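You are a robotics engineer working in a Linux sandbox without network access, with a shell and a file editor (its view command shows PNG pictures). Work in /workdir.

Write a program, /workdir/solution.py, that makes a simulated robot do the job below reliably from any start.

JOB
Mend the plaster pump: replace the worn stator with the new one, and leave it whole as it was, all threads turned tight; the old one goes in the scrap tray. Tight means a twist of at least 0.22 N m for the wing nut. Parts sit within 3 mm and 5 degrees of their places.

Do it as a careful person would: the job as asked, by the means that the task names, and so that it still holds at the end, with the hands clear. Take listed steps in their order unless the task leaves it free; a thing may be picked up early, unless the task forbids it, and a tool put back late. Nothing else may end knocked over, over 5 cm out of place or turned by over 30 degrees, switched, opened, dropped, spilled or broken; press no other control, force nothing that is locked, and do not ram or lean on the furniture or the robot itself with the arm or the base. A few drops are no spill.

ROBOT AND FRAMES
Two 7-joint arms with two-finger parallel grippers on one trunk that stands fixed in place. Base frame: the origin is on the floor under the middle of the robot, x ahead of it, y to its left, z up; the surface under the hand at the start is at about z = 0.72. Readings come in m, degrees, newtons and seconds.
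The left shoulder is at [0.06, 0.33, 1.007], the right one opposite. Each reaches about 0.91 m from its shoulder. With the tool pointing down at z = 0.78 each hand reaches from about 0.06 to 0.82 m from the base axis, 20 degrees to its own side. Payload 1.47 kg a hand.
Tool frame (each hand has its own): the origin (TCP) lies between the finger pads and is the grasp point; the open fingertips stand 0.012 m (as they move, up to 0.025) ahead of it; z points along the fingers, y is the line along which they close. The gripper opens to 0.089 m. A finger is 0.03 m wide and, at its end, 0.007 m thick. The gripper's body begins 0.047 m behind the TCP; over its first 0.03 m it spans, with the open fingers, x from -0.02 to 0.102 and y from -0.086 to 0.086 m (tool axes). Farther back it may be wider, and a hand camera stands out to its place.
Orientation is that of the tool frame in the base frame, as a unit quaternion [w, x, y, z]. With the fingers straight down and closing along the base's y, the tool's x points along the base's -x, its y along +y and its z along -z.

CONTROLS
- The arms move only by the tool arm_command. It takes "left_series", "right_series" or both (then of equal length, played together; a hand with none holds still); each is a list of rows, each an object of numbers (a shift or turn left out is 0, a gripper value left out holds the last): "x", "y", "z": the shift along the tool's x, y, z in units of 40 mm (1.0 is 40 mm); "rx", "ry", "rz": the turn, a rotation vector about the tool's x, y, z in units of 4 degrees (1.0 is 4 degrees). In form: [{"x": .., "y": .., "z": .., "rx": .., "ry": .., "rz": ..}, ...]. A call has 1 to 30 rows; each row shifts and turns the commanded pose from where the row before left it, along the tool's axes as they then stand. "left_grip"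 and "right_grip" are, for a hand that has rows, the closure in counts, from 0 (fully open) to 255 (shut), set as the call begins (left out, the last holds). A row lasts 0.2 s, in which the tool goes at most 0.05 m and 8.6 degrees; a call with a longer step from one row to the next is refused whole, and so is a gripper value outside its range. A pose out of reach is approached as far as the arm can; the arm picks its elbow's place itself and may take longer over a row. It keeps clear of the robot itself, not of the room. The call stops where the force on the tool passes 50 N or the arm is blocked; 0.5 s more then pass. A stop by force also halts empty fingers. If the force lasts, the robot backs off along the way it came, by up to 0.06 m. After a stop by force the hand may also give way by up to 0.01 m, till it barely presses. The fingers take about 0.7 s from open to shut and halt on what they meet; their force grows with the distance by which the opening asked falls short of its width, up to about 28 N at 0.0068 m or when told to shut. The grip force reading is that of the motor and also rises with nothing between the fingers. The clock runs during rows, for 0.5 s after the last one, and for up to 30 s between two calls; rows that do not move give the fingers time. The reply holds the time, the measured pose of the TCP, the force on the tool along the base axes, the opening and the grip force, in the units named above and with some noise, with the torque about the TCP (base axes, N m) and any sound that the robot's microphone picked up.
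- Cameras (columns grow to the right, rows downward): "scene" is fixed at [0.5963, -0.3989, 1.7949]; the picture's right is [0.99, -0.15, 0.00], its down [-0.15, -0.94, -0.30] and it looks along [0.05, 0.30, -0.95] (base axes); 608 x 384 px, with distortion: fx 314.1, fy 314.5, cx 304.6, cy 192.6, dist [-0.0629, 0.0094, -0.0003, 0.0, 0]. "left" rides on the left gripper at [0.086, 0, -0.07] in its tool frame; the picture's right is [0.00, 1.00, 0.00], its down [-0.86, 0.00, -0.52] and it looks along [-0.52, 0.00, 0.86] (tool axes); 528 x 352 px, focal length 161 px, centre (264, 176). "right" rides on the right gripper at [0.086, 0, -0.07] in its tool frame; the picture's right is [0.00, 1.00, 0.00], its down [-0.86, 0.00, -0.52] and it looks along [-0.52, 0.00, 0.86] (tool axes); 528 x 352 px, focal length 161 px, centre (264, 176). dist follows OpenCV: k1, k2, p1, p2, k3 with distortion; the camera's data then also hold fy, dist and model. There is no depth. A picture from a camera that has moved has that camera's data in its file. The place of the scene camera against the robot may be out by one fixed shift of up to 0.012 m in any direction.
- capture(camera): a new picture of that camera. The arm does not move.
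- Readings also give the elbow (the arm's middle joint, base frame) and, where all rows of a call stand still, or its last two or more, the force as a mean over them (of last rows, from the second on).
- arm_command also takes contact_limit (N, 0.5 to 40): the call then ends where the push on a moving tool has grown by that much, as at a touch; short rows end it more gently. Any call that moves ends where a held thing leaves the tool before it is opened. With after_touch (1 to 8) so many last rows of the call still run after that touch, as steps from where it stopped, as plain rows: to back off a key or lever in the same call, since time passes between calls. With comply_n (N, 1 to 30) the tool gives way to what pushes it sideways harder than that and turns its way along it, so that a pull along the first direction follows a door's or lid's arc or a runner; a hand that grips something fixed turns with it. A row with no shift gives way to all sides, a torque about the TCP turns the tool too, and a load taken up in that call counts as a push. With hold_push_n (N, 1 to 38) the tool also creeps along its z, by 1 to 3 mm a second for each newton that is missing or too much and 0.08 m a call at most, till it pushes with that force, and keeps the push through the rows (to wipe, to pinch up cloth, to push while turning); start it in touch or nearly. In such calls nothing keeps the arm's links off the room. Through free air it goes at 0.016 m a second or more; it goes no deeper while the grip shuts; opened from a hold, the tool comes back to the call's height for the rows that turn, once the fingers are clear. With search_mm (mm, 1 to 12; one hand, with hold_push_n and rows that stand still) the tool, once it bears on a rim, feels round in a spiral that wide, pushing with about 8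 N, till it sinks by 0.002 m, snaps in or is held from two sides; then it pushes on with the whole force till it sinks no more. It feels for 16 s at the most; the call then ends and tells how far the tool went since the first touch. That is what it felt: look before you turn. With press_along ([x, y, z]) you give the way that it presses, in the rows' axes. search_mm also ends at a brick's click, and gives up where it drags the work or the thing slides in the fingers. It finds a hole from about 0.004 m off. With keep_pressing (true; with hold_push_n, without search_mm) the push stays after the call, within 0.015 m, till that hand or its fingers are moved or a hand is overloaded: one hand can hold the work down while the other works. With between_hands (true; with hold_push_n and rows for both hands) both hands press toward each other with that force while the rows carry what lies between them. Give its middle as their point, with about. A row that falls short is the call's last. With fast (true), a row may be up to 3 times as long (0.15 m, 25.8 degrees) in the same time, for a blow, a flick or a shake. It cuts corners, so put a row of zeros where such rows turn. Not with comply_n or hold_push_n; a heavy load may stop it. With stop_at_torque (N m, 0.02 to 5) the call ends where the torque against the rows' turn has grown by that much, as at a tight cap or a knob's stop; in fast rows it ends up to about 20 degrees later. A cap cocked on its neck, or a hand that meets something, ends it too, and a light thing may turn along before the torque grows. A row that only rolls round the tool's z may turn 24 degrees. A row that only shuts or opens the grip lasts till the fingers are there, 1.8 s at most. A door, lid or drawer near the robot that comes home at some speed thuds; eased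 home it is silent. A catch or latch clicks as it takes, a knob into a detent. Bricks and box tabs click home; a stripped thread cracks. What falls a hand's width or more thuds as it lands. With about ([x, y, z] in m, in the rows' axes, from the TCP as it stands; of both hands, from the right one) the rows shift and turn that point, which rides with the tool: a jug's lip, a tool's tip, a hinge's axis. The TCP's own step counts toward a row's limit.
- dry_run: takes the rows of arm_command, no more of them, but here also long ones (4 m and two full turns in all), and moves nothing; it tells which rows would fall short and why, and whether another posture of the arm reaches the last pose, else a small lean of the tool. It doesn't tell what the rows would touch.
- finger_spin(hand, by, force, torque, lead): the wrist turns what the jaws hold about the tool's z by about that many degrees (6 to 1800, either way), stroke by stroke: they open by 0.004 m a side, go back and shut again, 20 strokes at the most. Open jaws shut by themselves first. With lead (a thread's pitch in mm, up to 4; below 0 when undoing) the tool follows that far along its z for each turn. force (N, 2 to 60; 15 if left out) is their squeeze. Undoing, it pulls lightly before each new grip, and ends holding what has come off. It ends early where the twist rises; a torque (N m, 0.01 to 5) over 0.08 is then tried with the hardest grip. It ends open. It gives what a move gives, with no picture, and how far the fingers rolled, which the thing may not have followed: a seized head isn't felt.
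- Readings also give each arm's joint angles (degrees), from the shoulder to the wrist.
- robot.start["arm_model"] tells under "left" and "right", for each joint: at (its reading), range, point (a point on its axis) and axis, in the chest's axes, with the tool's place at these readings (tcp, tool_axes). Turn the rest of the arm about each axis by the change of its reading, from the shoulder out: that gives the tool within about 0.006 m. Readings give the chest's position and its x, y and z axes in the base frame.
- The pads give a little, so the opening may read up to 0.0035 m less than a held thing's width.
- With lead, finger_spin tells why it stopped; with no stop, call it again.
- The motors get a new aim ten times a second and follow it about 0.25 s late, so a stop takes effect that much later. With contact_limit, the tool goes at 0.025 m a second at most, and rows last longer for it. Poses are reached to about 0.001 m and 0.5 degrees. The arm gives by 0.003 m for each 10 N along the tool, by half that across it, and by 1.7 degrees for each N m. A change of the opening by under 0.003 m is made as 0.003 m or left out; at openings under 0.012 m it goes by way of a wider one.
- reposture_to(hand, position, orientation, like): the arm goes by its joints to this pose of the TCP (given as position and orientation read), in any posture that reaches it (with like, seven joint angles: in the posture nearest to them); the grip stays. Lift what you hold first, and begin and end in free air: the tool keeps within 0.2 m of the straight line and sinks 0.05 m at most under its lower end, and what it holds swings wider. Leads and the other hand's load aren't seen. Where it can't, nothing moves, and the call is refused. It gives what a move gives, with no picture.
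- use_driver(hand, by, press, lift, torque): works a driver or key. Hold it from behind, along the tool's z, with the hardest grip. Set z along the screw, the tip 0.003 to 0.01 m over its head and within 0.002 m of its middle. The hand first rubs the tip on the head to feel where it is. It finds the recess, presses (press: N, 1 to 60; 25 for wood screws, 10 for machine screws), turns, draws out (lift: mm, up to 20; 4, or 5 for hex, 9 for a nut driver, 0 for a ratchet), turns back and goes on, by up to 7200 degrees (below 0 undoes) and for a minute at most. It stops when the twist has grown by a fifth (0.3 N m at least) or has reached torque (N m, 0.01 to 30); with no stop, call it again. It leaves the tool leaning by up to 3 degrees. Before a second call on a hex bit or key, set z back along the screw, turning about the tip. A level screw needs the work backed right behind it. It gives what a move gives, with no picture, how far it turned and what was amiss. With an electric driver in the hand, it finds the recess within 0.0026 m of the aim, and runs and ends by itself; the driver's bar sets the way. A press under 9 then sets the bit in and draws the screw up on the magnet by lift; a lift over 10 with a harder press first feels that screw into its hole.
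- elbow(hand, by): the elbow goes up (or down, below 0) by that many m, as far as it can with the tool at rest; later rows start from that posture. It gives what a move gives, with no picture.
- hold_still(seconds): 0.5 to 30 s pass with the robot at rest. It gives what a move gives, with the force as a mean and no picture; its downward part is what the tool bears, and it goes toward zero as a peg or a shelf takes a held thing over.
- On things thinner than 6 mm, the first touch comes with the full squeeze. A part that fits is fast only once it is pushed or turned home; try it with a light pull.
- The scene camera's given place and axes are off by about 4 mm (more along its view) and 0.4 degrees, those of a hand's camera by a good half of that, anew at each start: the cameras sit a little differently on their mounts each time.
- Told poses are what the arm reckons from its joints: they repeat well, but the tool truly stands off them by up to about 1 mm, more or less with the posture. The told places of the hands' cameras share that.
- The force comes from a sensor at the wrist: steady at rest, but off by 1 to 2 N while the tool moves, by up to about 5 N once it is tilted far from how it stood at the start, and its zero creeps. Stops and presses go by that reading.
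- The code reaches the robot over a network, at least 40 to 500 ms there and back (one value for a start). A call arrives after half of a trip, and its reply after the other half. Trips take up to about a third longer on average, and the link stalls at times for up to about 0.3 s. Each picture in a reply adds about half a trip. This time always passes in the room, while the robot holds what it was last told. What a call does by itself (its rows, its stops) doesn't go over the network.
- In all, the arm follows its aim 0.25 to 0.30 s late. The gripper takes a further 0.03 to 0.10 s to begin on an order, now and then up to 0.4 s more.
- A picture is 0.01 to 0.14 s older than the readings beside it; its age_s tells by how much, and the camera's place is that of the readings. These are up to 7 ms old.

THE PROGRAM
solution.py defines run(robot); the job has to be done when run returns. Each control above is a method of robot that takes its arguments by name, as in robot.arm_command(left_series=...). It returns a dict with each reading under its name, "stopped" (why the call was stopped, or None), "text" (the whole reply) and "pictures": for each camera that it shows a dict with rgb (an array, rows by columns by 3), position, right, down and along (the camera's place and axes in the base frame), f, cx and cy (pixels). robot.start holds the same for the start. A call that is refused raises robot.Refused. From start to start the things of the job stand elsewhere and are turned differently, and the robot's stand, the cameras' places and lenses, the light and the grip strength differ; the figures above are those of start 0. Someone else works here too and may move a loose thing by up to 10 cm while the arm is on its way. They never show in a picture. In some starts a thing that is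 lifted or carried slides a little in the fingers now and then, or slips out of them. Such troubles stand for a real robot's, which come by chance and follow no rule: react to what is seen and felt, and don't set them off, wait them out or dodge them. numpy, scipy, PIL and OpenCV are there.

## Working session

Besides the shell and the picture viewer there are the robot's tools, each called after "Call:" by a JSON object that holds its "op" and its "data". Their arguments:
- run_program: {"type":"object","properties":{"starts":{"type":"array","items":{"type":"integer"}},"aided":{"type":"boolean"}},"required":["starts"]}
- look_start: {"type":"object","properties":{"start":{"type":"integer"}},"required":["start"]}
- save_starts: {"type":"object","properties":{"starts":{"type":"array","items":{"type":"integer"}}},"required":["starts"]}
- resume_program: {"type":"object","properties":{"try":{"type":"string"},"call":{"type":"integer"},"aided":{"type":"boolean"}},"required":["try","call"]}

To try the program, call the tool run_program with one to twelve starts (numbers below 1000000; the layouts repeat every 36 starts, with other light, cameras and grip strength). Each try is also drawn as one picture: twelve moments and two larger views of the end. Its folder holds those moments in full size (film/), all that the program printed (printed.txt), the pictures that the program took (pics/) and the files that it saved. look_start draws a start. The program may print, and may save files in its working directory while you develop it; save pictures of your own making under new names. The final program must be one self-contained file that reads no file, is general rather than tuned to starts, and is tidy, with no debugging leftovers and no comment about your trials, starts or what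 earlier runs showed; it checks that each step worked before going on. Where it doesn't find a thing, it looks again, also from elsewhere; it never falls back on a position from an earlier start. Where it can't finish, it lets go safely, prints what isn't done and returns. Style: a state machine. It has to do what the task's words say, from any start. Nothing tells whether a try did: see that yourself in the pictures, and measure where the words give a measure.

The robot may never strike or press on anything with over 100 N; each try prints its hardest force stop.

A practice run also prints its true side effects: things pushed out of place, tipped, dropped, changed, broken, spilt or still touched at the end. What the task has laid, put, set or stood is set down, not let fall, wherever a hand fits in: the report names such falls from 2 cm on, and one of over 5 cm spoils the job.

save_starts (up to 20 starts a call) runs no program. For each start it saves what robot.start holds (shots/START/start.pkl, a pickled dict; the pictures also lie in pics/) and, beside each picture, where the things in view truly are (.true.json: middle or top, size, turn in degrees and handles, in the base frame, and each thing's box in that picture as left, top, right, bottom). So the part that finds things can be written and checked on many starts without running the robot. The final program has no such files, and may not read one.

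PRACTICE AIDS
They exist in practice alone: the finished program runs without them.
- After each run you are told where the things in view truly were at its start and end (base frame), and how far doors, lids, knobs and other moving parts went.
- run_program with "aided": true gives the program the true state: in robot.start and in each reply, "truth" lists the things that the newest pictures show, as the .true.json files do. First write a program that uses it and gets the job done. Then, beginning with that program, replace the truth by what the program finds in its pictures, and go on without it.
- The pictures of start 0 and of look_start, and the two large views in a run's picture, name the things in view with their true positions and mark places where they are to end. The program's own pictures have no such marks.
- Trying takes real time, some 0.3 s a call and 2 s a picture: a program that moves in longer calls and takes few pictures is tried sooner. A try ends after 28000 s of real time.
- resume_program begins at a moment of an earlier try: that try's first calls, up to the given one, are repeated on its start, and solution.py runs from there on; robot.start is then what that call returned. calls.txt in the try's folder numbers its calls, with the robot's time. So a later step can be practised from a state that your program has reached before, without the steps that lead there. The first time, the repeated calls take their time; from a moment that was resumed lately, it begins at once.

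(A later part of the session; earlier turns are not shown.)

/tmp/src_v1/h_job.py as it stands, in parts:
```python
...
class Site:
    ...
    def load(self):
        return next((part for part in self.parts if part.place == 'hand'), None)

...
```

```bash
cd /workdir; cat src/f_room.py src/g_parts.py
```

```text
# ---------------------------------------------------------------- room to move

@functools.lru_cache
def hand_points(opening):
    """Points on the fingers and on the rest of the hand, in the tool's frame."""
    half, tip = opening / 2, fingertip(opening)
    fingers = [(x, side * y, z) for side in (-1, 1) for x in (-0.015, 0, 0.015)
               for y, z in ((half, tip), (half + 0.007, tip), (half + 0.012, 0), (half + 0.03, -0.025))]
    palm = [(x, y, -0.047) for x in np.linspace(-0.02, 0.102, 9) for y in np.linspace(-0.086, 0.086, 9)]
    wrist = [(x, y, z) for radius, z in ((0.05, -0.08), (0.055, -0.12), (0.06, -0.17), (0.075, -0.22), (0.075, -0.28))
             for x, y in circle(radius, corners=10)]
    return np.array(fingers), np.array(palm + wrist + [(0.11, y, -0.09) for y in (-0.04, 0, 0.04)])


class Bench:
    """Where the bench is bare. Whatever else stands on it is taken to be as tall as it is wide."""

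    def __init__(self, views, centre, known, loose):
        self.views = [view.mask(loose) for view in views]       # how it looks without the loose parts
        self.grid = Grid(centre, 0.55, 0.005)
        wood, seen = self.grid.layers([view.mask(known) for view in views], 'wood', BENCH)
        covered = np.zeros(wood.shape[1:], np.uint8)
        for prism in known:
            cells = np.array(self.grid.index(prism.corners)).T[:, ::-1]
            cv2.fillConvexPoly(covered, cv2.convexHull(cells.astype(np.int32)), 1)
        covered = ndimage.binary_dilation(covered, iterations=5)
        covered |= ndimage.binary_dilation(covered, iterations=6) & ~seen.any(0)
        self.free = self._margins(wood.any(0) | covered, centre)
        self.firm = self._margins((wood.sum(0) > 0.5 * seen.sum(0)) | covered, centre)

    def _margins(self, bare, centre):
        """Each cell's distance from the rim of the bare patch about the centre; below 0 outside."""
        bare = ndimage.binary_opening(ndimage.binary_closing(bare), iterations=2)
        labels = ndimage.label(bare)[0]
        bare = labels == labels[self.grid.index(centre)]
        return (ndimage.distance_transform_edt(bare) - ndimage.distance_transform_edt(~bare)) * self.grid.cell

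    def footing(self, points):
        return self.firm[self.grid.index(points)]

    def room(self, points, prisms):
        """For each set of points (last axis but one), the least distance to what stands on the bench.

        Where the bench is not bare there may be just its edge, so that counts less than a known thing."""
        height = points[..., 2] - BENCH
        room = np.maximum(self.free[self.grid.index(points)] + np.maximum(height - 0.05, 0) / 3, height - 0.27)
        room = np.maximum(room, room / 10)
        for prism in prisms:
            near = np.all((points > prism.corners.min(0) - 0.04) & (points < prism.corners.max(0) + 0.04), -1)
            room[near] = np.minimum(room[near], prism.distance(points[near]))
        return np.minimum(room.min(-1), 0.04)


# ---------------------------------------------------------------- the parts and how to take them

Handle = namedtuple('Handle', 'point across width depth')   # across: None for a round one; depth: of the fingertips
Stance = namedtuple('Stance', 'up leeway worth')            # let go within `leeway` degrees, the part falls into it
Grasp = namedtuple('Grasp', 'tool width worth')
READY, UPRIGHT, HALFWAY = 0.04, 0.03, 0.01      # what a grasp is worth: to fit the part, to right it, or to begin to
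LEANS = np.array([(turn('y', pitch) @ turn('x', aside)).T @ -UP     # the vertical as the leaning tool sees it
                  for pitch in range(-45, 66, 5) for aside in range(-40, 41, 10)])


class Part:
    """A loose part: where it is, and how it is or can be held."""

    handles = stances = ()

    def __init__(self, name, kind, seat, place='pump'):
        self.name, self.kind, self.shape, self.seat = name, kind, kind.shape, seat
        self.place = place          # 'pump', 'bench', 'tray', 'hand' or 'astray'
        self.pose = seat            # where it is, or was last
        self.in_hand = None         # its pose in the tool's frame
        self.not_at = []            # where it was reached for in vain

    @property
    def middle(self):
        return self.pose(self.shape.middle)

    @property
    def stands(self):
        return self.pose.R[2, 2] > 0.999

    def ready(self, in_hand, width):
        """Whether it can go onto the pump when held like this."""
        raise NotImplementedError

    def doubt(self):
        """Unless it gets into the hand now, a loose part has to be looked for again."""
        if self.place != 'pump':
            self.place = 'astray'
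            self.not_at.append(self.middle)

    def hold(self, tool):
        self.in_hand, self.place, self.not_at = tool.inverse() * self.pose, 'hand', []

    def stance(self, in_hand, width):
        """The best way to set it down when held like this: its worth, and the part's direction that is then up."""
        aims = np.array([in_hand.R @ stance.up for stance in self.stances])
        ups = np.r_[aims, LEANS]
        floor = (in_hand(self.shape.corners) @ ups.T).min(0)
        clear = ups[:, 2] < -0.38
        for opening in (width, released(width)):
            for points, margin in zip(hand_points(opening), (0.0005, 0.008)):
                clear &= (points @ ups.T).min(0) > floor + margin
        off = np.degrees(np.arccos(np.clip(ups @ aims.T, -1, 1)))
        leeway, worth = np.array([stance[1:] for stance in self.stances]).T
        worths = np.where(clear[:, None] & (off <= leeway), worth, -HALFWAY)
        costs = 0.0002 * off + 0.004 * (abs(ups[:, 1]) + ups[:, 2] / 2)[:, None] + ~clear[:, None]
        best = np.unravel_index(np.argmax(worths - costs), worths.shape)
        return worths[best], ups[best[0]] @ in_hand.R

    def grasps(self, pose):
        """All ways to close the fingers on its handles without meeting the floor or the rest of it."""
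        floor, grasps = max(BENCH, self.shape.lowest(pose)), []
        for handle in self.handles:
            point, tip = pose(handle.point), fingertip(handle.width)
            tips = np.c_[rectangle(0.03, handle.width), np.full(4, tip)]
            for across in self.closing_lines(pose, handle):
                level = tool_pose(point, bearing(across) + 90) * Pose((0, 0, 0), from_rotvec((-math.asin(across[2]), 0, 0)))
                for pitch in (0, 15, -15, 30, -30, 45, 55):
                    tool = level * Pose((0, 0, 0), turn('y', pitch)) * Pose((0, 0, handle.depth - tip))
                    if tool(tips)[:, 2].min() < floor + 0.0015:
                        tool = tool * Pose((0.009 * np.sign(pitch), 0, 0))
                        tool = tool.lifted(max(0.0, floor + 0.0015 - tool(tips)[:, 2].min()))
                    in_hand = tool.inverse() * pose
                    x, y, z = in_hand(self.shape.body).T
                    in_the_way = (abs(x) < 0.016) & (abs(y) > handle.width / 2 + 0.002) & (z < tip) | (z < -0.042)
                    if in_hand(handle.point)[2] < tip - 0.002 and not in_the_way.any():
                        worth = READY if self.ready(in_hand, handle.width) else self.stance(in_hand, handle.width)[0]
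                        grasps.append(Grasp(tool, handle.width, worth))
        return grasps

    @staticmethod
    def closing_lines(pose, handle):
        """The directions, level or nearly, along which the fingers can close on a handle."""
        if handle.across:
            lines = [pose.R @ handle.across * sign for sign in (1, -1)]
        else:
            axis = pose.R[:, 2]
            level = turn('z', bearing(axis) + 90)[:, 0]
            lines = [from_rotvec(axis * angle) @ level for angle in np.radians(np.arange(0, 360, 15))]
        return [line for line in lines if abs(line[2]) < 0.5]


class Nut(Part):
    GRIP = 0.038                    # TCP over the underside, with the fingertips just above the hub
    handles = (Handle((0, 0, 0.018), (0, 1, 0), WING_THICKNESS, 0.0046), Handle((0, 0, 0.0065), (0, 1, 0), 0.0168, 0.005),
               Handle((0, 0, 0.0155), (1, 0, 0), 0.039, 0.005), Handle((0, 0, 0.0113), (0, 0, 1), 0.0226, 0.005))
    stances = (Stance(UP, 28, UPRIGHT), Stance((0, 1, 0), 45, HALFWAY), Stance((0, -1, 0), 45, HALFWAY),
               Stance(-UP, 20, 0))

    def __init__(self, seat):
        super().__init__('wing nut', WING_NUT, seat)
        self.turned = 0.0           # degrees up from its seat
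        self.tight = False

    def ready(self, in_hand, width):
        return width < 2 * WING_THICKNESS and in_hand.R[2, 2] < -0.998


class Flange(Part):
    handles = (Handle((0, 0, 0.009), (0, 1, 0), PLATE_WIDTH, 0.0064), Handle((0, 0, 0.044), None, 0.032, 0.012))
    stances = (Stance(UP, 35, UPRIGHT), Stance(turn('x', 111)[2], 42, HALFWAY),
               Stance(turn('x', -111)[2], 42, HALFWAY), Stance(-UP, 20, 0))

    def ready(self, in_hand, width):
        return width > 0.05 and in_hand.R[2, 2] < -0.85


class Stator(Part):
    """It is the same either way up."""

    handles = tuple(Handle((0, 0, z), None, 2 * STATOR_R, 0.0226) for z in (0.015, 0.022, 0.05, 0.078, 0.085))
    stances = tuple([Stance(UP * sign, 1, UPRIGHT) for sign in (1, -1)]
                    + [Stance((x, y, 0), 12, HALFWAY) for x, y in circle(1, corners=36)])

    @property
    def stands(self):
        return self.pose.lean < 2

    def ready(self, in_hand, width):
        return in_hand.lean < 35 and abs(in_hand.inverse().p[2] - STATOR_H / 2) > 0.033

    def hold(self, tool):
        if self.pose.R[:, 2] @ tool.R[:, 2] > 0:
            self.pose = self.pose * Pose(UP * STATOR_H, turn('x', 180))
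        super().hold(tool)


class WornStator(Stator):
    stances = tuple(stance._replace(worth=UPRIGHT) for stance in Stator.stances)    # in the tray it may lie
```

```bash
cd /workdir; cat src/h_site.py
```

```text
# ---------------------------------------------------------------- handling

class Site:
    """The bench with the pump and its parts, and the arm's ways of finding and moving them."""

    HOVER = 0.06
    BACK = Pose((0, 0, -HOVER))

    def __init__(self, arm, pump):
        self.arm, self.pump = arm, pump
        self.tray = self.bench = None
        self.nuts = [Nut(pump * Pose((x, 0, NUT_SEAT - BENCH))) for x in (-ROD_X, ROD_X)]
        self.flange = Flange('flange', OUTLET_FLANGE, pump.lifted(FLANGE_SEAT - BENCH))
        self.worn = WornStator('worn stator', WORN_STATOR, pump.lifted(STATOR_SEAT - BENCH))
        self.new = Stator('new stator', NEW_STATOR, self.worn.seat, 'astray')
        self.parts = self.nuts + [self.flange, self.worn, self.new]
        self.failed = []            # tool poses that were tried in vain

    def at(self, place):
        return next((part for part in self.parts if part.place == place), None)

    def prisms(self, without=None):
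        """Everything known to stand on the bench."""
        prisms = FRAME.placed(self.pump) + (TRAY.placed(self.tray) if self.tray else [])
        for part in self.parts:
            if part is not without and part.place not in ('hand', 'astray'):
                prisms += part.shape.placed(part.pose)
        return prisms

    def in_tray(self, part):
        body = (self.tray.inverse() * part.pose)(part.shape.body)
        return abs(body[:, :2]).max() < 0.084 and body[:, 2].min() < 0.012

    # -- planning

    def rate(self, tools, widths, part):
        """For each tool pose, the room that the open hand has on its ways in and out, and a merit to choose by."""
        room, merit = np.full((2, len(tools)), -np.inf)
        usable = [i for i, tool in enumerate(tools)
                  if all(map(self.arm.reaches, (tool, tool * self.BACK, Pose(at_height(tool.p, 0.98), tool.R))))]
        if usable:
            tools, prisms = [tools[i] for i in usable], self.prisms(part)
            hands = [hand_points(released(width)) for width in np.broadcast_to(widths, room.shape)[usable]]
            fingers, body = (np.array([tool(hand[k]) for tool, hand in zip(tools, hands)]) for k in (0, 1))
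            back = np.array([[-self.HOVER * tool.R[:, 2]] for tool in tools])
            rooms = [self.bench.room(points + shift, prisms) + slack for points, slack in ((fingers, 0.006), (body, 0))
                     for shift in (0, 0.04 * UP, back, back + 0.04 * UP)]
            room[usable] = np.min(rooms + [body[..., 2].min(1) - BENCH], axis=0)
            repeats = [sum(apart(tool.p, other.p) < 0.015 and angle_between(tool, other) < 13
                           for other in self.failed) for tool in tools]
            merit[usable] = (np.minimum(room[usable], 0.02) + 8 * np.minimum(room[usable] - 0.004, 0)
                             - [0.0002 * tool.lean + 0.00003 * abs(self.arm.roll_of(tool)) + 0.02 * count
                                for tool, count in zip(tools, repeats)])
        return room, merit

    def best_grasp(self, part):
        grasps = [grasp for grasp in part.grasps(part.pose) if part.place != 'pump' or grasp.worth == READY]
        room, merit = self.rate([grasp.tool for grasp in grasps], [grasp.width for grasp in grasps], part)
        if not np.any(room > -0.015):
            part.doubt()
            raise Trouble(f'the hand cannot get at the {part.name}')
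        merit += [1.5 * worth - 0.1 * apart(tool.p, part.middle) - 0.01 * abs(tool.R[2, 1]) for tool, _, worth in grasps]
        return grasps[np.argmax(merit)]

    def rest_for(self, part):
        """The best way to set the held part down: its worth, and the part's pose on the plane z = 0."""
        worth, up = part.stance(part.in_hand, self.arm.opening)
        return worth, part.shape.resting(levelling(up))

    def parking(self, part, worth, rest):
        """A pose for the held part on bare bench near the pump, with room to put it down and take it better."""
        steps = np.arange(-0.3, 0.31, 0.025)
        spots = self.pump(np.array([(x, y, 0) for x in steps for y in steps]))
        spots = [spot for spot in spots[self.bench.footing(spots) > 0.04]
                 if apart(spot, self.arm.shoulder) < 0.66 and apart(spot, self.tray.p) > 0.1]
        poses = [Pose.upright(spot, BENCH, yaw) * rest for spot in spots for yaw in range(0, 360, 30)]
        points = np.array([pose(part.shape.body) for pose in poses])
        room, footing = self.bench.room(points, self.prisms()), self.bench.footing(points).min(1)
        keep = np.flatnonzero((room > 0.015) & (footing > 0.015))
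        others = [other.pose.p for other in self.parts if other.place == 'bench']
        hand_room, merit = self.rate([poses[i] * part.in_hand.inverse() for i in keep], self.arm.opening, part)
        merit += [0.5 * room[i] + 0.2 * min(footing[i], 0.09) - 0.08 * apart(poses[i].p, self.pump.p)
                  + 0.15 * min([0.09] + [apart(poses[i].p, other) for other in others]) for i in keep]
        lying = part.kind.bedded(rest.lifted(BENCH), 45)
        better = [] if worth >= UPRIGHT else [grasp for grasp in part.grasps(lying) if grasp.worth > worth]
        for index in np.argsort(-merit)[:200]:
            pose = poses[keep[index]]
            carry = pose * rest.lifted(BENCH).inverse()
            if hand_room[index] > 0 and (not better or self.rate([carry * grasp.tool for grasp in better],
                                                                 [grasp.width for grasp in better], part)[0].max() > 0.004):
                return pose
        raise Trouble(f'there is no room to put the {part.name} down')

    def travel(self, goal, exactly=True):
        """Up, across and down to a pose, crossing as low as leaves room and feeling the way where it is unsure."""
        arm, load, prisms = self.arm, self.at('hand'), self.prisms()
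        start = arm.aim
        points = hand = np.concatenate(hand_points(arm.opening))
        if load:
            points = np.r_[hand, load.in_hand(load.shape.body)]
        height = max(start.p[2], goal.p[2])
        short = apart(start.p, goal.p) < 0.015 and angle_between(start, goal) < 18
        while True:
            ends = [Pose(at_height(pose.p, height), pose.R) for pose in (start, goal)]
            swept = np.array([pose(points) for pose in ends[:1] + arm.path(*ends, step=0.015)])
            if short or height > 1.1 or (swept[:, :len(hand), 2].min() > BENCH + STATOR_H + 0.015
                                         and self.bench.room(swept, prisms).min() > 0.018):
                break
            height += 0.01
        step = 0.03 if load else 0.045
        way = arm.path(start, ends[0], step) + [ends[0]] + arm.path(*ends, step) + [ends[1]]
        if self.bench.room(goal(points), []) > 0:
            arm.follow(way + arm.path(ends[1], goal, step))
        elif arm.follow(way) or arm.move(goal, 0.005, contact_limit=5):
            raise Trouble('the hand met something on its way down')
        if exactly:
            arm.align(goal)

    # -- looking

    def scan(self, point):
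        """Three views all round from over a point, or from as near to it as the arm gets."""
        arm = self.arm
        distance = apart(point, arm.shoulder)
        spot = arm.shoulder + (point - arm.shoulder) * np.clip(distance, 0.25, 0.63) / distance
        spot[2] = 0.97 if self.bench.footing(spot) > 0.03 else 1.03
        way = -1 if arm.roll_of(arm.aim) > 0 else 1
        self.travel(tool_pose(spot, arm.azimuth(spot) - 120 * way), exactly=False)
        arm.jaws(OPEN)
        views = [arm.look()]
        for _ in range(2):
            arm.roll(120 * way)
            views.append(arm.look())
        return views

    def update_tray(self, views, least=0.01):
        """True if these views show that the tray has been moved."""
        tray = find_tray([view.mask(FRAME.placed(self.pump)) for view in views], self.tray.p, 0.15)
        moved = tray is not None and apart(tray.p, self.tray.p) > least
        if moved:
            self.tray = tray
        return moved

    def search(self, part, views, near, reach):
        """The part's pose in these views: on the bench, on another thing, or on or over its seat; else None."""
        def odds(points):
            weight = np.interp(self.bench.footing(points), [-0.1, -0.04, 0.003, 0.008], [0.1, 0.35, 0.35, 1])
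            for spot in part.not_at:
                weight = weight * np.where(np.linalg.norm(points - spot[:2], axis=-1) < 0.02, 0.6, 1)
            return weight / (1 + (np.linalg.norm(points - near[:2], axis=-1) / reach) ** 2)

        kind, prisms = part.kind, self.prisms(part)
        grid = kind.grid(near, 1.5 * reach)
        spots = kind.spots(views, self.bench.views, grid, BENCH, prisms, odds(grid.xy))
        beneath = prisms if isinstance(part, Nut) else FRAME.placed(self.pump) + TRAY.placed(self.tray)
        for ledge in (prism for prism in beneath if prism.is_ledge):
            grid = kind.grid(ledge.corners.mean(0), 0.15)
            spots += kind.spots(views, self.bench.views, grid, ledge.top, prisms, odds(grid.xy) * ledge.covers(grid.xy))
        spots.sort(key=lambda spot: -spot[0])
        fits = [fit for rank, (_, spot) in enumerate(spots[:6])
                for fit in kind.fits(views, spot, kind.rests + kind.leans * (rank < 3), prisms)]
        if not isinstance(part, Nut):
            fits += filter(None, [kind.settle([part.seat.lifted(height) for height in np.arange(0, 0.09, 0.006)],
                                              views, kind.girth, prisms, FREE)])
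        taken = np.array([other.middle for other in self.parts if other.place != 'astray' and other is not part])
        fits = [fit for fit in fits if np.linalg.norm(taken - fit[1](part.shape.middle), axis=1).min() > 0.018]
        best = max(fits, key=lambda fit: fit[0] * odds(fit[1](part.shape.middle)[:2]), default=None)
        return best and kind.bedded(best[1], 22 if isinstance(part, Nut) else 8)

    def find(self, part):
        """Look for a part from over its last place, then from all round the pump."""
        lookouts = [part.middle] + list(self.pump([(0, -0.2, 0), (-0.2, 0, 0), (0.2, 0, 0), (0, 0.1, 0),
                                                   (0.3, -0.25, 0), (-0.25, -0.25, 0)]))
        for point in lookouts:
            views = self.scan(point)
            self.update_tray(views)
            pose = self.search(part, views, point, 0.3)
            if pose and apart(pose.p, point) > 0.13:
                part.not_at.append(pose.p)
                pose = self.search(part, self.scan(pose.p), pose.p, 0.1)
            if pose:
                part.pose = pose
                return
        raise Impasse(f'the {part.name} is not to be found')

    def measure_load(self):
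        """See how the held part sits between the fingers now; a nut is hidden by them."""
        arm, part = self.arm, self.at('hand')
        if not isinstance(part, Nut):
            pose = part.kind.held(arm.look(), arm.pose, arm.pose * part.in_hand)
            if pose:
                part.in_hand = arm.pose.inverse() * pose

    # -- moving parts

    def close_in(self, part):
        """Lower the open fingers round a part, after a last look at a loose one; gives the grasp."""
        arm, loose = self.arm, part.place != 'pump'
        grasp = self.best_grasp(part)
        tool = grasp.tool
        self.failed.append(tool)
        self.travel(tool * self.BACK, exactly=not loose)
        if loose:
            part.doubt()
            seen = part.kind.confirm([arm.look()], part.pose, self.prisms(part))
            if not seen:
                raise Trouble(f'the {part.name} is not where it was')
            if isinstance(part, Stator) and part.stands:
                seen = Pose(seen.p, part.pose.R)
            tool, part.pose = seen * part.pose.inverse() * tool, seen
            arm.align(tool * self.BACK)
        if arm.move(tool, 0.005, jaws_round(grasp.width), contact_limit=5):
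            if np.linalg.norm(arm.pose.p - tool.p) > 0.003:
                raise Trouble(f'the fingers met something on the way to the {part.name}')
            arm.back_off(0.002)
        self.failed.pop()
        return grasp

    def pick(self, part):
        """Take a part and raise it a little. True if it is held so that it can go onto the pump."""
        grasp = self.close_in(part)
        self.arm.take(grasp.width)
        part.hold(self.arm.pose)
        if part is self.flange and self.worn.place == 'pump' and apart(part.pose.p, part.seat.p) < 0.002:
            self.measure_load()
            part.seat = self.arm.pose * part.in_hand
        if self.arm.feel(0.03, 15, 0.005):
            self.let_go(part, part.pose, 'astray')
            raise Trouble(f'the {part.name} does not come free')
        return grasp.worth == READY

    def let_go(self, part, pose, place):
        """Open the fingers where the part now stands and draw the hand back."""
        self.arm.release()
        part.pose, part.place = pose, place
        self.arm.back_off(self.HOVER)

    def put_down(self, part, pose, place):
        """Carry the held part over a pose and lower it until it bears."""
        arm = self.arm
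        self.failed.append(pose * part.in_hand.inverse())
        self.travel(pose.lifted(0.045) * part.in_hand.inverse(), exactly=False)
        self.measure_load()
        tool = pose * part.in_hand.inverse()
        arm.align(tool.lifted(0.03))
        if not arm.feel(-0.055, step=0.002):
            raise Trouble(f'the {part.name} found no footing')
        self.failed.pop()
        self.let_go(part, part.kind.bedded(pose, 45), place if abs(arm.pose.p[2] - tool.p[2]) < 0.008 else 'astray')

    def park(self, part):
        worth, rest = self.rest_for(part)
        self.put_down(part, self.parking(part, worth, rest), 'bench' if worth == UPRIGHT else 'astray')

    def over_seat(self, part, height):
        """Hold the part straight over its seat; False if the way it is held leaves the hand no room there."""
        yaws = range(0, 360, 15 if isinstance(part, Stator) else 180)
        seats = [part.seat * Pose((0, 0, 0), turn('z', yaw)) for yaw in yaws]
        for spare in (0.012, 0.0):
            self.measure_load()
            tools = [seat * part.in_hand.inverse() for seat in seats]
            room, merit = self.rate(tools, self.arm.opening, part)
            index = np.argmax(merit) if spare else index
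            if room[index] < 0.002 or tools[index].lean > 35:
                return False
            self.travel(tools[index].lifted(height + spare), exactly=not spare)
        return True

    def push_home(self, part, push, reach_mm):
        """Lower the held part onto its seat, feeling round wherever it catches, and let go once it is seen home."""
        def gap():
            return (arm.pose * part.in_hand).p[2] - part.seat.p[2]

        arm = self.arm
        for attempt in range(7):
            if attempt % 2:
                arm.wiggle_in(push, reach_mm)
            else:
                arm.feel(-gap() - 0.008, push, 0.004)
            self.measure_load()
            if abs(gap()) < 0.0025:
                return self.let_go(part, part.seat, 'pump')
        raise Trouble(f'the {part.name} does not go home')

    def screw(self, nut, degrees, per_row=22.5, **options):
        """One stroke of up to half a turn, after a fresh grip if the wrist needs it. True if a stop ended it."""
        arm = self.arm
        roll, way = arm.roll_of(arm.aim), math.copysign(1, degrees)
        arm.carried = None
        if way * roll > 45:
            arm.roll(-180 * way, grip=NARROW)
            roll -= 180 * way
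        degrees = way * min(abs(degrees), 100 - way * roll)
        before = heading_of(arm.aim)
        stopped = arm.roll(degrees, PITCH * degrees / 360, SHUT, per_row, **options)
        if abs(arm.opening - WING_THICKNESS) > 0.0025:
            nut.place = 'astray'
            raise Trouble('the fingers missed the wings')
        nut.turned += degrees + wrap(heading_of(arm.aim) - before - degrees)
        nut.pose = Pose.upright(nut.seat.p, NUT_SEAT + PITCH * min(nut.turned, THREAD) / 360, heading_of(arm.aim))
        return stopped
```

```bash
cd /workdir; cat src/i_job.py; cat dev/wrap.py; cat dev/rl.py; cat dev/lg.sh; cat dev/ev.py
```

```text
# ---------------------------------------------------------------- the job

class Job:
    """The state machine: each state does one step, checks it and returns the next state."""

    SNUG, TIGHT = 0.12, 0.32        # N m
    MOST_TROUBLES = 15

    def __init__(self, robot):
        self.robot = robot
        self.arms = {hand: Arm(robot, hand) for hand in ('left', 'right')}
        self.arm = self.site = None
        self.views = [View(picture, None if camera == 'scene' else FULL_OPENING)
                      for camera, picture in robot.start['pictures'].items()]

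    def run(self):
        state, troubles = self.find_pump, 0
        while state:
            try:
                state = state()
            except (Trouble, self.robot.Refused) as trouble:
                print(f'{state.__name__}: {trouble}')
                troubles += 1
                if state == self.give_up:
                    return
                if isinstance(trouble, Impasse) or troubles > self.MOST_TROUBLES:
                    state = self.give_up
                elif not self.site or not self.site.bench:
                    state = self.find_pump
                else:
                    state = self.unwind if isinstance(trouble, OutOfReach) else self.recover

    # -- getting to know the place

    def overview(self, arm, point):
        """Three views all round from high over a point."""
        spot = arm.shoulder + (point - arm.shoulder) * min(1.0, 0.56 / apart(point, arm.shoulder))
        arm.home(at_height(spot, 1.07))
        views = [arm.look()]
        for degrees in (-120, 240):
            arm.roll(degrees)
            views.append(arm.look())
        return views

    def find_pump(self):
        for guess in pump_candidates(self.views):
            arm, idle = (self.arms[hand] for hand in ('left', 'right')[::1 if guess.p[1] > 0 else -1])
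            idle.stow()
            views = self.overview(arm, guess.p)
            pump = fit_pump(views, guess, arm.mount)
            if pump:
                self.arm, self.views, self.site = arm, views, Site(arm, pump)
                return self.survey
            arm.mount[:] = 0
        for arm in self.arms.values():
            arm.stow()
        self.views = [View(self.robot.capture(camera='scene')['pictures']['scene'])]
        for arm in self.arms.values():
            self.views += self.overview(arm, np.array([0.55, 0.3 * arm.side, BENCH]))
            arm.stow()
        raise Trouble('the pump was not found')

    def survey(self):
        """Close views of the pump: its exact pose, its wings, and what stands round it."""
        arm, rough = self.arm, self.site.pump
        arm.move(tool_pose(at_height(rough.p, 0.955), arm.azimuth(rough.p) + 120))
        close = [arm.look()]
        for _ in range(2):
            arm.roll(-120)
            close.append(arm.look())
        views = self.views + close
        pump = refine(PUMP, rough, views, mount=arm.mount, reaches=(4, 3, 2.5, 2, 1.5, 1.5))[0]
        site = self.site = Site(arm, pump)
        for nut in site.nuts:
            poses = [nut.seat * Pose((0, 0, 0), turn('z', yaw)) for yaw in range(0, 180, 10)]
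            nut.pose = refine(NUT, sweep(NUT, poses, close, 0, 1, site.prisms(nut))[0][1], close, (5,))[0]
        site.tray = find_tray([view.mask(site.prisms()) for view in views], pump.p, 0.35)
        spots = NEW_STATOR.spots(views, [], NEW_STATOR.grid(pump.p, 0.35), BENCH, site.prisms())
        fits = [fit for _, spot in spots for fit in NEW_STATOR.fits(views, spot, NEW_STATOR.rests[:1], site.prisms())]
        loose = [prism for nut in site.nuts for prism in NUT.placed(nut.pose)]
        if fits:
            site.new.pose = Pose.upright(max(fits, key=lambda fit: fit[0])[1](STATOR.middle), BENCH)
            site.new.place = 'bench'
            loose += STATOR.placed(site.new.pose)
        site.bench = Bench(views, pump.p, site.prisms(), loose)
        return self.choose

    def choose(self):
        """The next step, from where the parts are."""
        site = self.site
        if not site.tray:
            return self.locate_tray
        if site.at('astray'):
            return self.retrieve
        if site.worn.place == 'pump':
            if any(nut.place == 'pump' for nut in site.nuts):
                return self.unscrew_nut
            if site.flange.place == 'pump':
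                return self.lift_flange
        if site.worn.place != 'tray':
            return self.scrap_stator
        if site.new.place != 'pump':
            return self.fit_stator
        if site.flange.place != 'pump':
            return self.fit_flange
        if any(nut.place == 'pump' and nut.turned > 360 for nut in site.nuts):
            return self.run_nut_down
        if any(nut.place != 'pump' for nut in site.nuts):
            return self.start_nut
        if not all(nut.tight for nut in site.nuts):
            return self.tighten
        return self.inspect

    def locate_tray(self):
        site = self.site
        for point in site.pump([(-0.2, 0, 0), (0, -0.2, 0), (0.2, 0, 0)]):
            site.tray = find_tray([view.mask(site.prisms()) for view in site.scan(point)], point, 0.35)
            if site.tray:
                return self.choose
        raise Impasse('the scrap tray is not to be found')

    # -- taking the pump apart

    def unscrew_nut(self):
        site, arm = self.site, self.arm
        nut = next(nut for nut in site.nuts if nut.place == 'pump')
        site.close_in(nut)
        limit = nut.turned + 2 * THREAD
        while nut.turned < limit:
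            site.screw(nut, 180, 8 if nut.turned < 45 else 22.5)
            if nut.turned > THREAD:
                grasp, arm.carried = arm.aim, arm.opening
                nut.hold(arm.pose)
                if not arm.feel(0.012, step=0.002):
                    site.park(nut)
                    return self.choose
                nut.place = 'pump'
                arm.move(grasp, 0.002)
        raise Trouble('the nut does not come off')

    def lift_flange(self):
        self.site.pick(self.site.flange)
        self.site.park(self.site.flange)
        return self.choose

    def scrap_stator(self):
        site, arm, worn = self.site, self.arm, self.site.worn
        site.pick(worn)
        rest = site.rest_for(worn)[1]
        for _ in range(3):
            spots = [site.tray((x, y, 0)) for x in (-0.018, 0, 0.018) for y in (-0.018, 0, 0.018)]
            poses = [Pose.upright(spot, TRAY_FLOOR, yaw) * rest for spot in spots for yaw in range(0, 360, 15)]
            merit = site.rate([pose * worn.in_hand.inverse() for pose in poses], arm.opening, worn)[1]
            pose = poses[np.argmax(merit - [0.3 * apart(pose(STATOR.middle), site.tray.p) for pose in poses])]
            site.travel(pose.lifted(0.1) * worn.in_hand.inverse(), exactly=False)
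            if not site.update_tray([arm.look().mask(STATOR.placed(arm.pose * worn.in_hand))], 0.02):
                break
        site.put_down(worn, pose, 'tray')
        if worn.place != 'tray' or not WORN_STATOR.confirm([arm.look()], pose, site.prisms(worn)):
            worn.pose = site.search(worn, site.scan(pose.p), pose.p, 0.2) or pose
            worn.place = 'tray' if site.in_tray(worn) else 'bench'
        return self.choose

    # -- putting it together

    def fit(self, part, height, push, reach_mm):
        if self.site.pick(part) and self.site.over_seat(part, height):
            self.site.push_home(part, push, reach_mm)
        else:
            self.site.park(part)
        return self.choose

    def fit_stator(self):
        return self.fit(self.site.new, 0.105, 8, 5)

    def fit_flange(self):
        return self.fit(self.site.flange, 0.035, 6, 3)

    def start_nut(self):
        """Set a nut on its rod, give it half a turn and pull to feel that the thread has it."""
        site, arm = self.site, self.arm
        nut = next(nut for nut in site.nuts if nut.place != 'pump')
        if not site.pick(nut):
            site.park(nut)
            return self.choose
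        rod = at_height(nut.seat.p, ROD_TOP)
        site.travel(tool_pose(rod + UP * (nut.GRIP + 0.022), arm.azimuth(rod) + 90))
        arm.feel(-0.017, 3)
        arm.wiggle_in(6, 4)
        arm.roll(-180, -PITCH / 2, per_row=8, axis=rod)
        if not arm.feel(0.006, step=0.002):
            raise Trouble('the nut did not take the thread')
        nut.turned = THREAD - 180
        site.let_go(nut, Pose.upright(rod, NUT_SEAT + PITCH * nut.turned / 360, heading_of(arm.aim)), 'pump')
        return self.choose

    def run_nut_down(self):
        """The first nut goes down to its old height, so that the flange stays level; the second till it bears."""
        site, arm = self.site, self.arm
        nut = next(nut for nut in site.nuts if nut.place == 'pump' and nut.turned > 360)
        end = -THREAD / 2 if all(other.place == 'pump' for other in site.nuts) else 1
        site.close_in(nut)
        snags = 0
        while nut.turned > end:
            if site.screw(nut, -180, 22.5 if nut.turned > 500 else 8, stop_at_torque=self.SNUG):
                snags += 1
                if nut.turned < 360:
                    break
                if snags > 4:
                    raise Trouble('the nut runs stiffly')
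        site.let_go(nut, nut.pose, 'pump')
        return self.choose

    def tighten(self):
        """Both nuts in turn, twice, since each one's pull bears on the other."""
        site, arm = self.site, self.arm
        for nut in site.nuts + site.nuts:
            site.close_in(nut)
            zero = arm.twist
            for _ in range(0 if nut.tight else 12):
                if site.screw(nut, -50, 2, stop_at_torque=self.TIGHT - 0.04):
                    break
            for _ in range(20):
                site.screw(nut, -2 if nut.tight else -3)
                arm.follow([arm.aim] * 2)
                if abs(arm.twist - zero) > self.TIGHT:
                    break
            else:
                raise Trouble('the nut does not get tight')
            print(f'nut tightened to {abs(arm.twist - zero):.2f} N m')
            nut.tight = True
            site.let_go(nut, nut.pose, 'pump')
        return self.choose

    def inspect(self):
        site = self.site
        views = site.scan(site.pump.p)
        for part in site.nuts + [site.flange]:
            fit = part.kind.settle([part.pose], views, 0.003, site.prisms(part), (0, 1, 2, 5))
            if not fit or np.linalg.norm(fit[1].p - part.seat.p) > 0.003:
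                print(f'the {part.name} was felt to be home, but the pictures do not confirm it')
        self.arm.stow()
        print('the pump is mended')
        return None

    # -- when things go wrong

    def unwind(self):
        """Rise clear of everything and take the posture that leaves the arm most room."""
        arm = self.arm
        if not arm.carried:
            arm.release()
        if not arm.feel(max(0.0, 1.0 - arm.aim.p[2]), 10, 0.005):
            arm.stow()
        return self.recover

    def recover(self):
        """Get the hand free and empty."""
        site, arm = self.site, self.arm
        part = site.at('hand')
        if part and arm.slipped and arm.grips:      # caught again farther up, so it hangs lower
            arm.carried = arm.opening
            part.in_hand = arm.pose.inverse() * (arm.pose * part.in_hand).lifted(-0.02)
        rise = float(np.clip(0.97 - arm.aim.p[2], 0, 0.04))
        if part and arm.grips and not arm.feel(rise, 15, 0.005):
            site.park(part)
            return self.choose
        if part:
            part.pose, part.place = arm.pose * part.in_hand, 'astray'
        arm.release()
        arm.back_off(rise)
        return self.choose

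    def retrieve(self):
        """Find a part that was dropped or moved; unless it can be used as it lies, stand it on the bench."""
        site = self.site
        part = site.at('astray')
        site.find(part)
        opening = site.worn.place == 'pump'
        on_rod = part in site.nuts and part.stands and apart(part.pose.p, part.seat.p) < 0.003
        if on_rod and (opening or part.turned < THREAD):
            part.place = 'pump'
        elif part is site.worn:
            part.place = 'tray' if site.in_tray(part) else 'bench'
        elif part.stands and (part.shape.lowest(part.pose) < BENCH + 0.003 or not opening):
            part.place = 'bench'
        else:
            site.pick(part)
            site.park(part)
        return self.choose

    def give_up(self):
        site, arm = self.site, self.arm
        if not site:
            print('not done: the pump was not found')
            return None
        steps = [('worn stator in the tray', site.worn.place == 'tray'), ('new stator fitted', site.new.place == 'pump'),
                 ('flange on', site.flange.place == 'pump'), ('nuts tight', all(nut.tight for nut in site.nuts))]
        print('not done:', ', '.join(step for step, done in steps if not done))
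        arm.carried = None
        if site.at('hand') and arm.grips:
            arm.feel(BENCH - arm.aim.p[2], step=0.005)
        arm.release()
        arm.feel(max(0.0, 0.98 - arm.aim.p[2]), 10, 0.005)
        return None


def run(robot):
    Job(robot).run()


# ======== development wrapper ========
import pickle as _pk, time as _time, traceback as _tb, sys as _sys
_real_run = run
DROP = __DROP__; MAXDROP = 2
class _Spy:
    def __init__(s, r):
        s.r = r; s.start = r.start; s.Refused = r.Refused; s.n = 0; s.log = open('log.txt', 'w'); s.pics = 0; s.clock = 0; s.dropped = set(); s.recs = []
    def _who(s):
        f = _sys._getframe(2); names = []
        while f:
            if f.f_code.co_name not in ('run', '_command', 'follow', '<module>', 'call', 'move'): names.append(f.f_code.co_name)
            if f.f_code.co_name == 'run': break
            f = f.f_back
        return '/'.join(names[::-1])
    def inject(s, name, k, who):
        site = s.job.site
        if not DROP or name != 'arm_command' or not who.endswith('travel') or not site or not site.at('hand') or 'retrieve' in who: return
        key = [x for x in k if x.endswith('_series')][0]; rows = k[key]; part = site.at('hand'); tag = (id(part), site.worn.place == 'tray')
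        if len(rows) < 9 or tag in s.dropped or len(s.dropped) >= MAXDROP: return
        rng = np.random.default_rng(int(abs(site.pump.p[0]) * 1e7) % 100000 + s.n)
        if rng.random() > DROP.get(part.name, 0): return
        s.dropped.add(tag); cut = int(rng.integers(2, len(rows) - 2)); g = key[:-6] + 'grip'
        amp = float(rng.choice([0.2, 1.0])); wob = dict(ry=amp * float(rng.uniform(-2, 2)), rx=amp * float(rng.uniform(-1, 1)))
        s.r.arm_command(**{key: rows[:cut] + [wob]})
        s.r.arm_command(**{key: rows[cut:cut + 2], g: 0 if s.opening > 0.03 else 150})
        s.r.arm_command(**{key: [dict(z=-0.3, ry=-wob['ry'], rx=-wob['rx'])]})
        rep = s.r.arm_command(**{key: [{}] * 2, g: 255}); rep = dict(rep, stopped='INJECTED DROP'); print('inject', part.name, cut, len(rows))
        return rep
    def __getattr__(s, name):
        def call(**k):
            s.n += 1; who = s._who()
            rep = s.inject(name, k, who) or getattr(s.r, name)(**k)
            if name == 'capture':
                s.pics += 1
                pic = {c: dict(p, rgb=cv2.imencode('.png', np.asarray(p['rgb']))[1]) for c, p in rep['pictures'].items()}
                _pk.dump({'pictures': pic, 'truth': rep.get('truth'), 'who': who, 'opening': s.opening, 'site': s.job.site and dict(pump=(s.job.site.pump.p, s.job.site.pump.R), tray=s.job.site.tray and (s.job.site.tray.p, s.job.site.tray.R), parts=[(p.place, p.pose.p, p.pose.R, p.in_hand and (p.in_hand.p, p.in_hand.R)) for p in s.job.site.parts]), 'mount': s.job.arms.get(k['camera'], s.job.arms['left']).mount.copy()}, open('p%03d.pkl' % s.n, 'wb'))
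                print(s.n, who, 'PIC', file=s.log)
            else:
                h = k.get('hand') or ('left' if 'left_series' in k else 'right')
                if h + '_position' in rep:
                    s.clock = rep['clock']; s.opening = rep[h + '_opening']
                    w, x, y, z = rep[h + '_orientation']; P = Pose(rep[h + '_position'], Rotation.from_quat([x, y, z, w]).as_matrix())
                    ex = [l for l in rep['text'].split('\n') if l and not l.startswith(('clock', 'left_', 'right_', 'chest', 'stopped')) and 'allow a turn' not in l]
                    print(s.n, 't%.0f' % s.clock, who, 'r%d' % len(k.get(h + '_series', [])), rep[h + '_position'], 'h%.1f l%.0f' % (wrap(heading_of(P)), P.lean), 'F', rep[h + '_ft_force'], 'T%.2f' % rep[h + '_torque'][2], 'o%.4f' % s.opening,
                          'J', [round(j) for j in rep[h + '_joint angles']], (rep.get('stopped') or '')[:170], ex or '', file=s.log)
                    s.recs.append((s.n, s.clock, who, P.p, P.R, s.opening, rep.get('truth')))
            T = {}
            for t in rep.get('truth') or []:
                if t['name'] in ('wing nut', 'outlet flange', 'worn stator', 'new stator', 'worm scrap'): T.setdefault(t['name'][:5], []).append((t.get('centre') or t.get('top'), t.get('yaw'), t.get('tilt')))
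            ch = {k2: v for k2, v in T.items() if s.T.get(k2) != v}; s.T.update(T)
            if ch: print('      #', ch, file=s.log)
            s.log.flush()
            return rep
        return call
def run(robot):
    spy = _Spy(robot); spy.T = {}; spy.opening = 0.0888; t0 = _time.time()
    _pk.dump(robot.start, open('start.pkl', 'wb'))
    job = spy.job = Job(spy)
    import builtins
    real_bg = Site.best_grasp; shifted = []
    def bg(site, part):
        rng = np.random.default_rng(int(abs(site.pump.p[0]) * 1e7) % 100000 + spy.n)
        if part.place == 'bench' and not shifted and rng.random() < DROP.get('shift', 0):
            a = rng.uniform(0, 6.28); d = rng.uniform(0.02, 0.1); shifted.append(1)
            part.pose = part.pose.shifted(np.array([np.cos(a) * d, np.sin(a) * d, 0])); print('inject shift', part.name, round(d, 3))
        return real_bg(site, part)
    Site.best_grasp = bg
    def say(*a):
        builtins.print('[%d t%.0f]' % (spy.n, spy.clock), *a); builtins.print('!!!', *a, file=spy.log)
    globals()['print'] = lambda *a, **k: builtins.print(*a, **k) if k else say(*a)
    try:
        job.run()
    except Exception:
        builtins.print(_tb.format_exc()[-900:])
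    _pk.dump(spy.recs, open('recs.pkl', 'wb'))
    builtins.print('calls', spy.n, 'pics', spy.pics, 'clock', spy.clock, 'real %.0f' % (_time.time() - t0))
import sys; sys.path.insert(0,'/workdir/dev')
from t_fit import *
def pv(run,n,mount=True):
    r=pickle.load(open(f'/workdir/runs/{run}/p{n:03d}.pkl','rb')); c,p=list(r['pictures'].items())[0]; p=dict(p,rgb=cv2.imdecode(p['rgb'],1))
    op=r['opening']+(0.012 if 'measure' in r['who'] else 0)
    v=S.View(p,None if c=='scene' else op,r['mount'] if mount and c!='scene' else None); v.truth=r['truth']; v.who=r['who']; return v
def bgr(v): return v.rgb[:,:,::-1].astype(np.uint8)
def tru(v,name): return [t for t in v.truth if t['name']==name]
def site_of(run,n):
    r=pickle.load(open(f'/workdir/runs/{run}/p{n:03d}.pkl','rb'))['site']
    class A: pass
    s=S.Site(A(),S.Pose(*r['pump'])); s.tray=r['tray'] and S.Pose(*r['tray'])
    for part,(pl,p,R,ih) in zip(s.parts,r['parts']):
        part.place=pl; part.pose=S.Pose(p,R); part.in_hand=ih and S.Pose(*ih)
    return s
import glob
def pics(run):
    out=[]
    for f in sorted(glob.glob(f'/workdir/runs/{run}/p[0-9]*.pkl')): out.append((int(f.split('/')[-1][1:-4]),pickle.load(open(f,'rb'))['who']))
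    return sorted(out)
_B={}
def bench_of(run):
    if run not in _B:
        P=pics(run); ns=[n for n,w in P if w.startswith(('find_pump','survey'))][-6:]; nxt=[n for n,w in P if n>ns[-1]][0]
        s=site_of(run,nxt); s0=S.Site(s.arm,s.pump); s0.tray=s.tray; s0.new.pose,s0.new.place=s.new.pose,s.new.place
        m=pickle.load(open(f'/workdir/runs/{run}/p{nxt:03d}.pkl','rb'))['mount']; V=[pv(run,n) for n in ns]
        for v in V: v.remount(m)
        _B[run]=S.Bench(V,s.pump.p,s0.prisms(),s0.new.shape.placed(s0.new.pose)+[q for n in s0.nuts for q in S.Shape([S.Prism(S.circle(0.02),0,0.023)]).placed(n.seat)])
    return _B[run]
def scans(run):
    ns=[n for n,w in pics(run) if 'scan' in w]; return [ns[i:i+3] for i in range(0,len(ns)-2,3)]
#!/bin/bash
# lg.sh run from to
awk -v a=$2 -v b=$3 '/^[0-9]/{n=$1} n>=a&&n<=b' /workdir/runs/$1/log.txt | sed -E 's/stopped in row ([0-9]+) \([a-z]+ hand\): (.{25}).*/STOP\1 \2/; s/hover_over/ho/; s/close_in/ci/; s/travel/tr/; s/, /,/g' | if [ -z "$4" ]; then sed 's/J \[[^]]*\]//'; else cat; fi | cut -c1-230
import pickle,sys,glob,numpy as np
for d in sorted(glob.glob(f'/workdir/runs/{sys.argv[1]}_*')):
    try: recs=pickle.load(open(d+'/recs.pkl','rb'))
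    except Exception: continue
    last={}; held={}; out=[]
    for n,t,who,p,R,op,T in recs:
        for x in T or []:
            name=x['name']; c=np.array(x.get('centre') or x.get('top'))
            if name=='scrap tray': continue
            loc=R.T@(c-p); near=np.linalg.norm(loc)<0.07
            if name in('wing nut','wall box'):
                if name=='wing nut' and near and 0.003<op<0.006 and 'screw' not in who.split('/')[1:] :
                    if 'nut' in held and n-held['nut'][0]<4 and np.abs(loc-held['nut'][1]).max()>0.0025: out.append(f'{n} {who[-25:]} SLIDE nut {np.round((loc-held["nut"][1])*1e3)} tilt {x["tilt"]}')
                    held['nut']=(n,loc)
                elif not near:
                    L=last.setdefault(name,[])
                    if L and min(np.linalg.norm(c-q) for q in L)>0.01 and name=='wing nut' and n>3: out.append(f'{n} {who[-25:]} nut seen at {c} tilt {x["tilt"]}')
                if name=='wing nut': last.setdefault(name,[]).append(c)
                continue
            grip=near and op<0.066 and op>0.04 and name in('outlet flange','worn stator','new stator') and 'nut' not in who.split('/')[0] and 'tighten' not in who
            if grip:
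                if name in held and n-held[name][0]<4 and np.abs(loc-held[name][1]).max()>0.0025 and 'take' not in who: out.append(f'{n} {who[-25:]} SLIDE {name} {np.round((loc-held[name][1])*1e3)} tilt {x["tilt"]}')
                held[name]=(n,loc)
            elif name in last and np.linalg.norm(c-last[name][1])>0.006 and not (near and name in held and n-held[name][0]<4): out.append(f'{last[name][0]}-{n} {who[-30:]} MOVED {name} {last[name][1]}->{c} tilt {x.get("tilt")}')
            last[name]=(n,c)
    print(d.split('/')[-1],*out[:int(sys.argv[2]) if len(sys.argv)>2 else 6],sep='\n   ')
```

```bash
cd /workdir; python3 - <<'E'
import pickle,numpy as np
s=pickle.load(open('runs/021_start27/start.pkl','rb'))
for h in ('left','right'):
    print(h)
    m=s['arm_model'][h]
    print(m if not isinstance(m,dict) else '\n'.join(f'{k}: {v}' for k,v in m.items()))
E
ls runs; ls dev
```

```text
left
at: [-61.11, -33.74, 30.46, 111.18, 16.55, 98.38, 147.43]
range: [[-175.0, 175.0], [-116.0, 118.0], [-175.0, 175.0], [-3.0, 181.0], [-175.0, 175.0], [-95.0, 178.0], [-175.0, 175.0]]
point: [[0.06, 0.33, 0.0], [0.06, 0.33, 0.0], [-0.0186, 0.1875, 0.2437], [0.0229, 0.2076, 0.2688], [0.3111, 0.3656, 0.3923], [0.3111, 0.3656, 0.3923], [0.3752, 0.4065, 0.2953]]
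axis: [[0.0, 0.0, -1.0], [-0.8756, 0.4831, 0.0], [0.2683, 0.4863, -0.8316], [-0.5511, 0.7855, 0.2815], [-0.8337, -0.5326, -0.146], [-0.5383, 0.8427, -0.0002], [-0.0003, 0.0001, 1.0]]
slides: [False, False, False, False, False, False, False]
tcp: [0.3752, 0.4065, 0.1455]
tool_axes: [[-1.0, 0.0, -0.0003], [0.0, 1.0, -0.0001], [0.0003, -0.0001, -1.0]]
right
at: [28.11, 8.63, 12.48, 89.87, -1.85, 81.74, -139.33]
range: [[-175.0, 175.0], [-116.0, 118.0], [-175.0, 175.0], [-3.0, 181.0], [-175.0, 175.0], [-95.0, 178.0], [-175.0, 175.0]]
point: [[0.06, -0.33, 0.0], [0.06, -0.33, 0.0], [0.0988, -0.3093, 0.2897], [0.1381, -0.2754, 0.282], [0.4051, -0.0489, 0.3092], [0.4051, -0.0489, 0.3092], [0.4626, 0.0007, 0.2121]]
axis: [[0.0, 0.0, 1.0], [-0.4712, 0.882, 0.0], [0.1324, 0.0707, 0.9887], [-0.6485, 0.7605, 0.0324], [0.7499, 0.6456, -0.1443], [-0.6524, 0.7579, 0.0004], [-0.0008, -0.0001, -1.0]]
slides: [False, False, False, False, False, False, False]
tcp: [0.4625, 0.0006, 0.0624]
tool_axes: [[-1.0, -0.0008, 0.0008], [-0.0008, 1.0, -0.0001], [-0.0008, -0.0001, -1.0]]
003_start0
004_start0
005_start0
006_start0
007_start0
008_start0
009_start0
010_start0
011_start0
012_start0
013_start0
014_start0
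015_start1
015_start2
015_start23
015_start6
016_start0
017_start0
017_start1
017_start2
017_start23
018_start0
018_start1
018_start3
018_start4
018_start5
018_start7
018_start8
018_start9
019_start10
019_start11
019_start12
019_start13
019_start14
019_start15
019_start16
019_start17
020_start18
020_start19
020_start20
020_start21
020_start22
020_start24
020_start25
020_start26
021_start25
021_start26
021_start27
021_start28
021_start29
021_start30
021_start31
021_start32
__pycache__
build.py
cat.py
ev.py
fit_flange.py
lg.sh
lib.py
mont.py
pr.py
rect.py
rl.py
src_v2
src_v3
sub.py
t_class.py
t_coarse.py
t_col.py
t_conf.py
t_dbg.py
t_dims.py
t_ev.py
t_fit.py
t_held.py
t_map.py
t_nut.py
t_parts.py
t_plan.py
t_room.py
t_search.py
t_st.py
t_st2.py
truth.py
wrap.py
```

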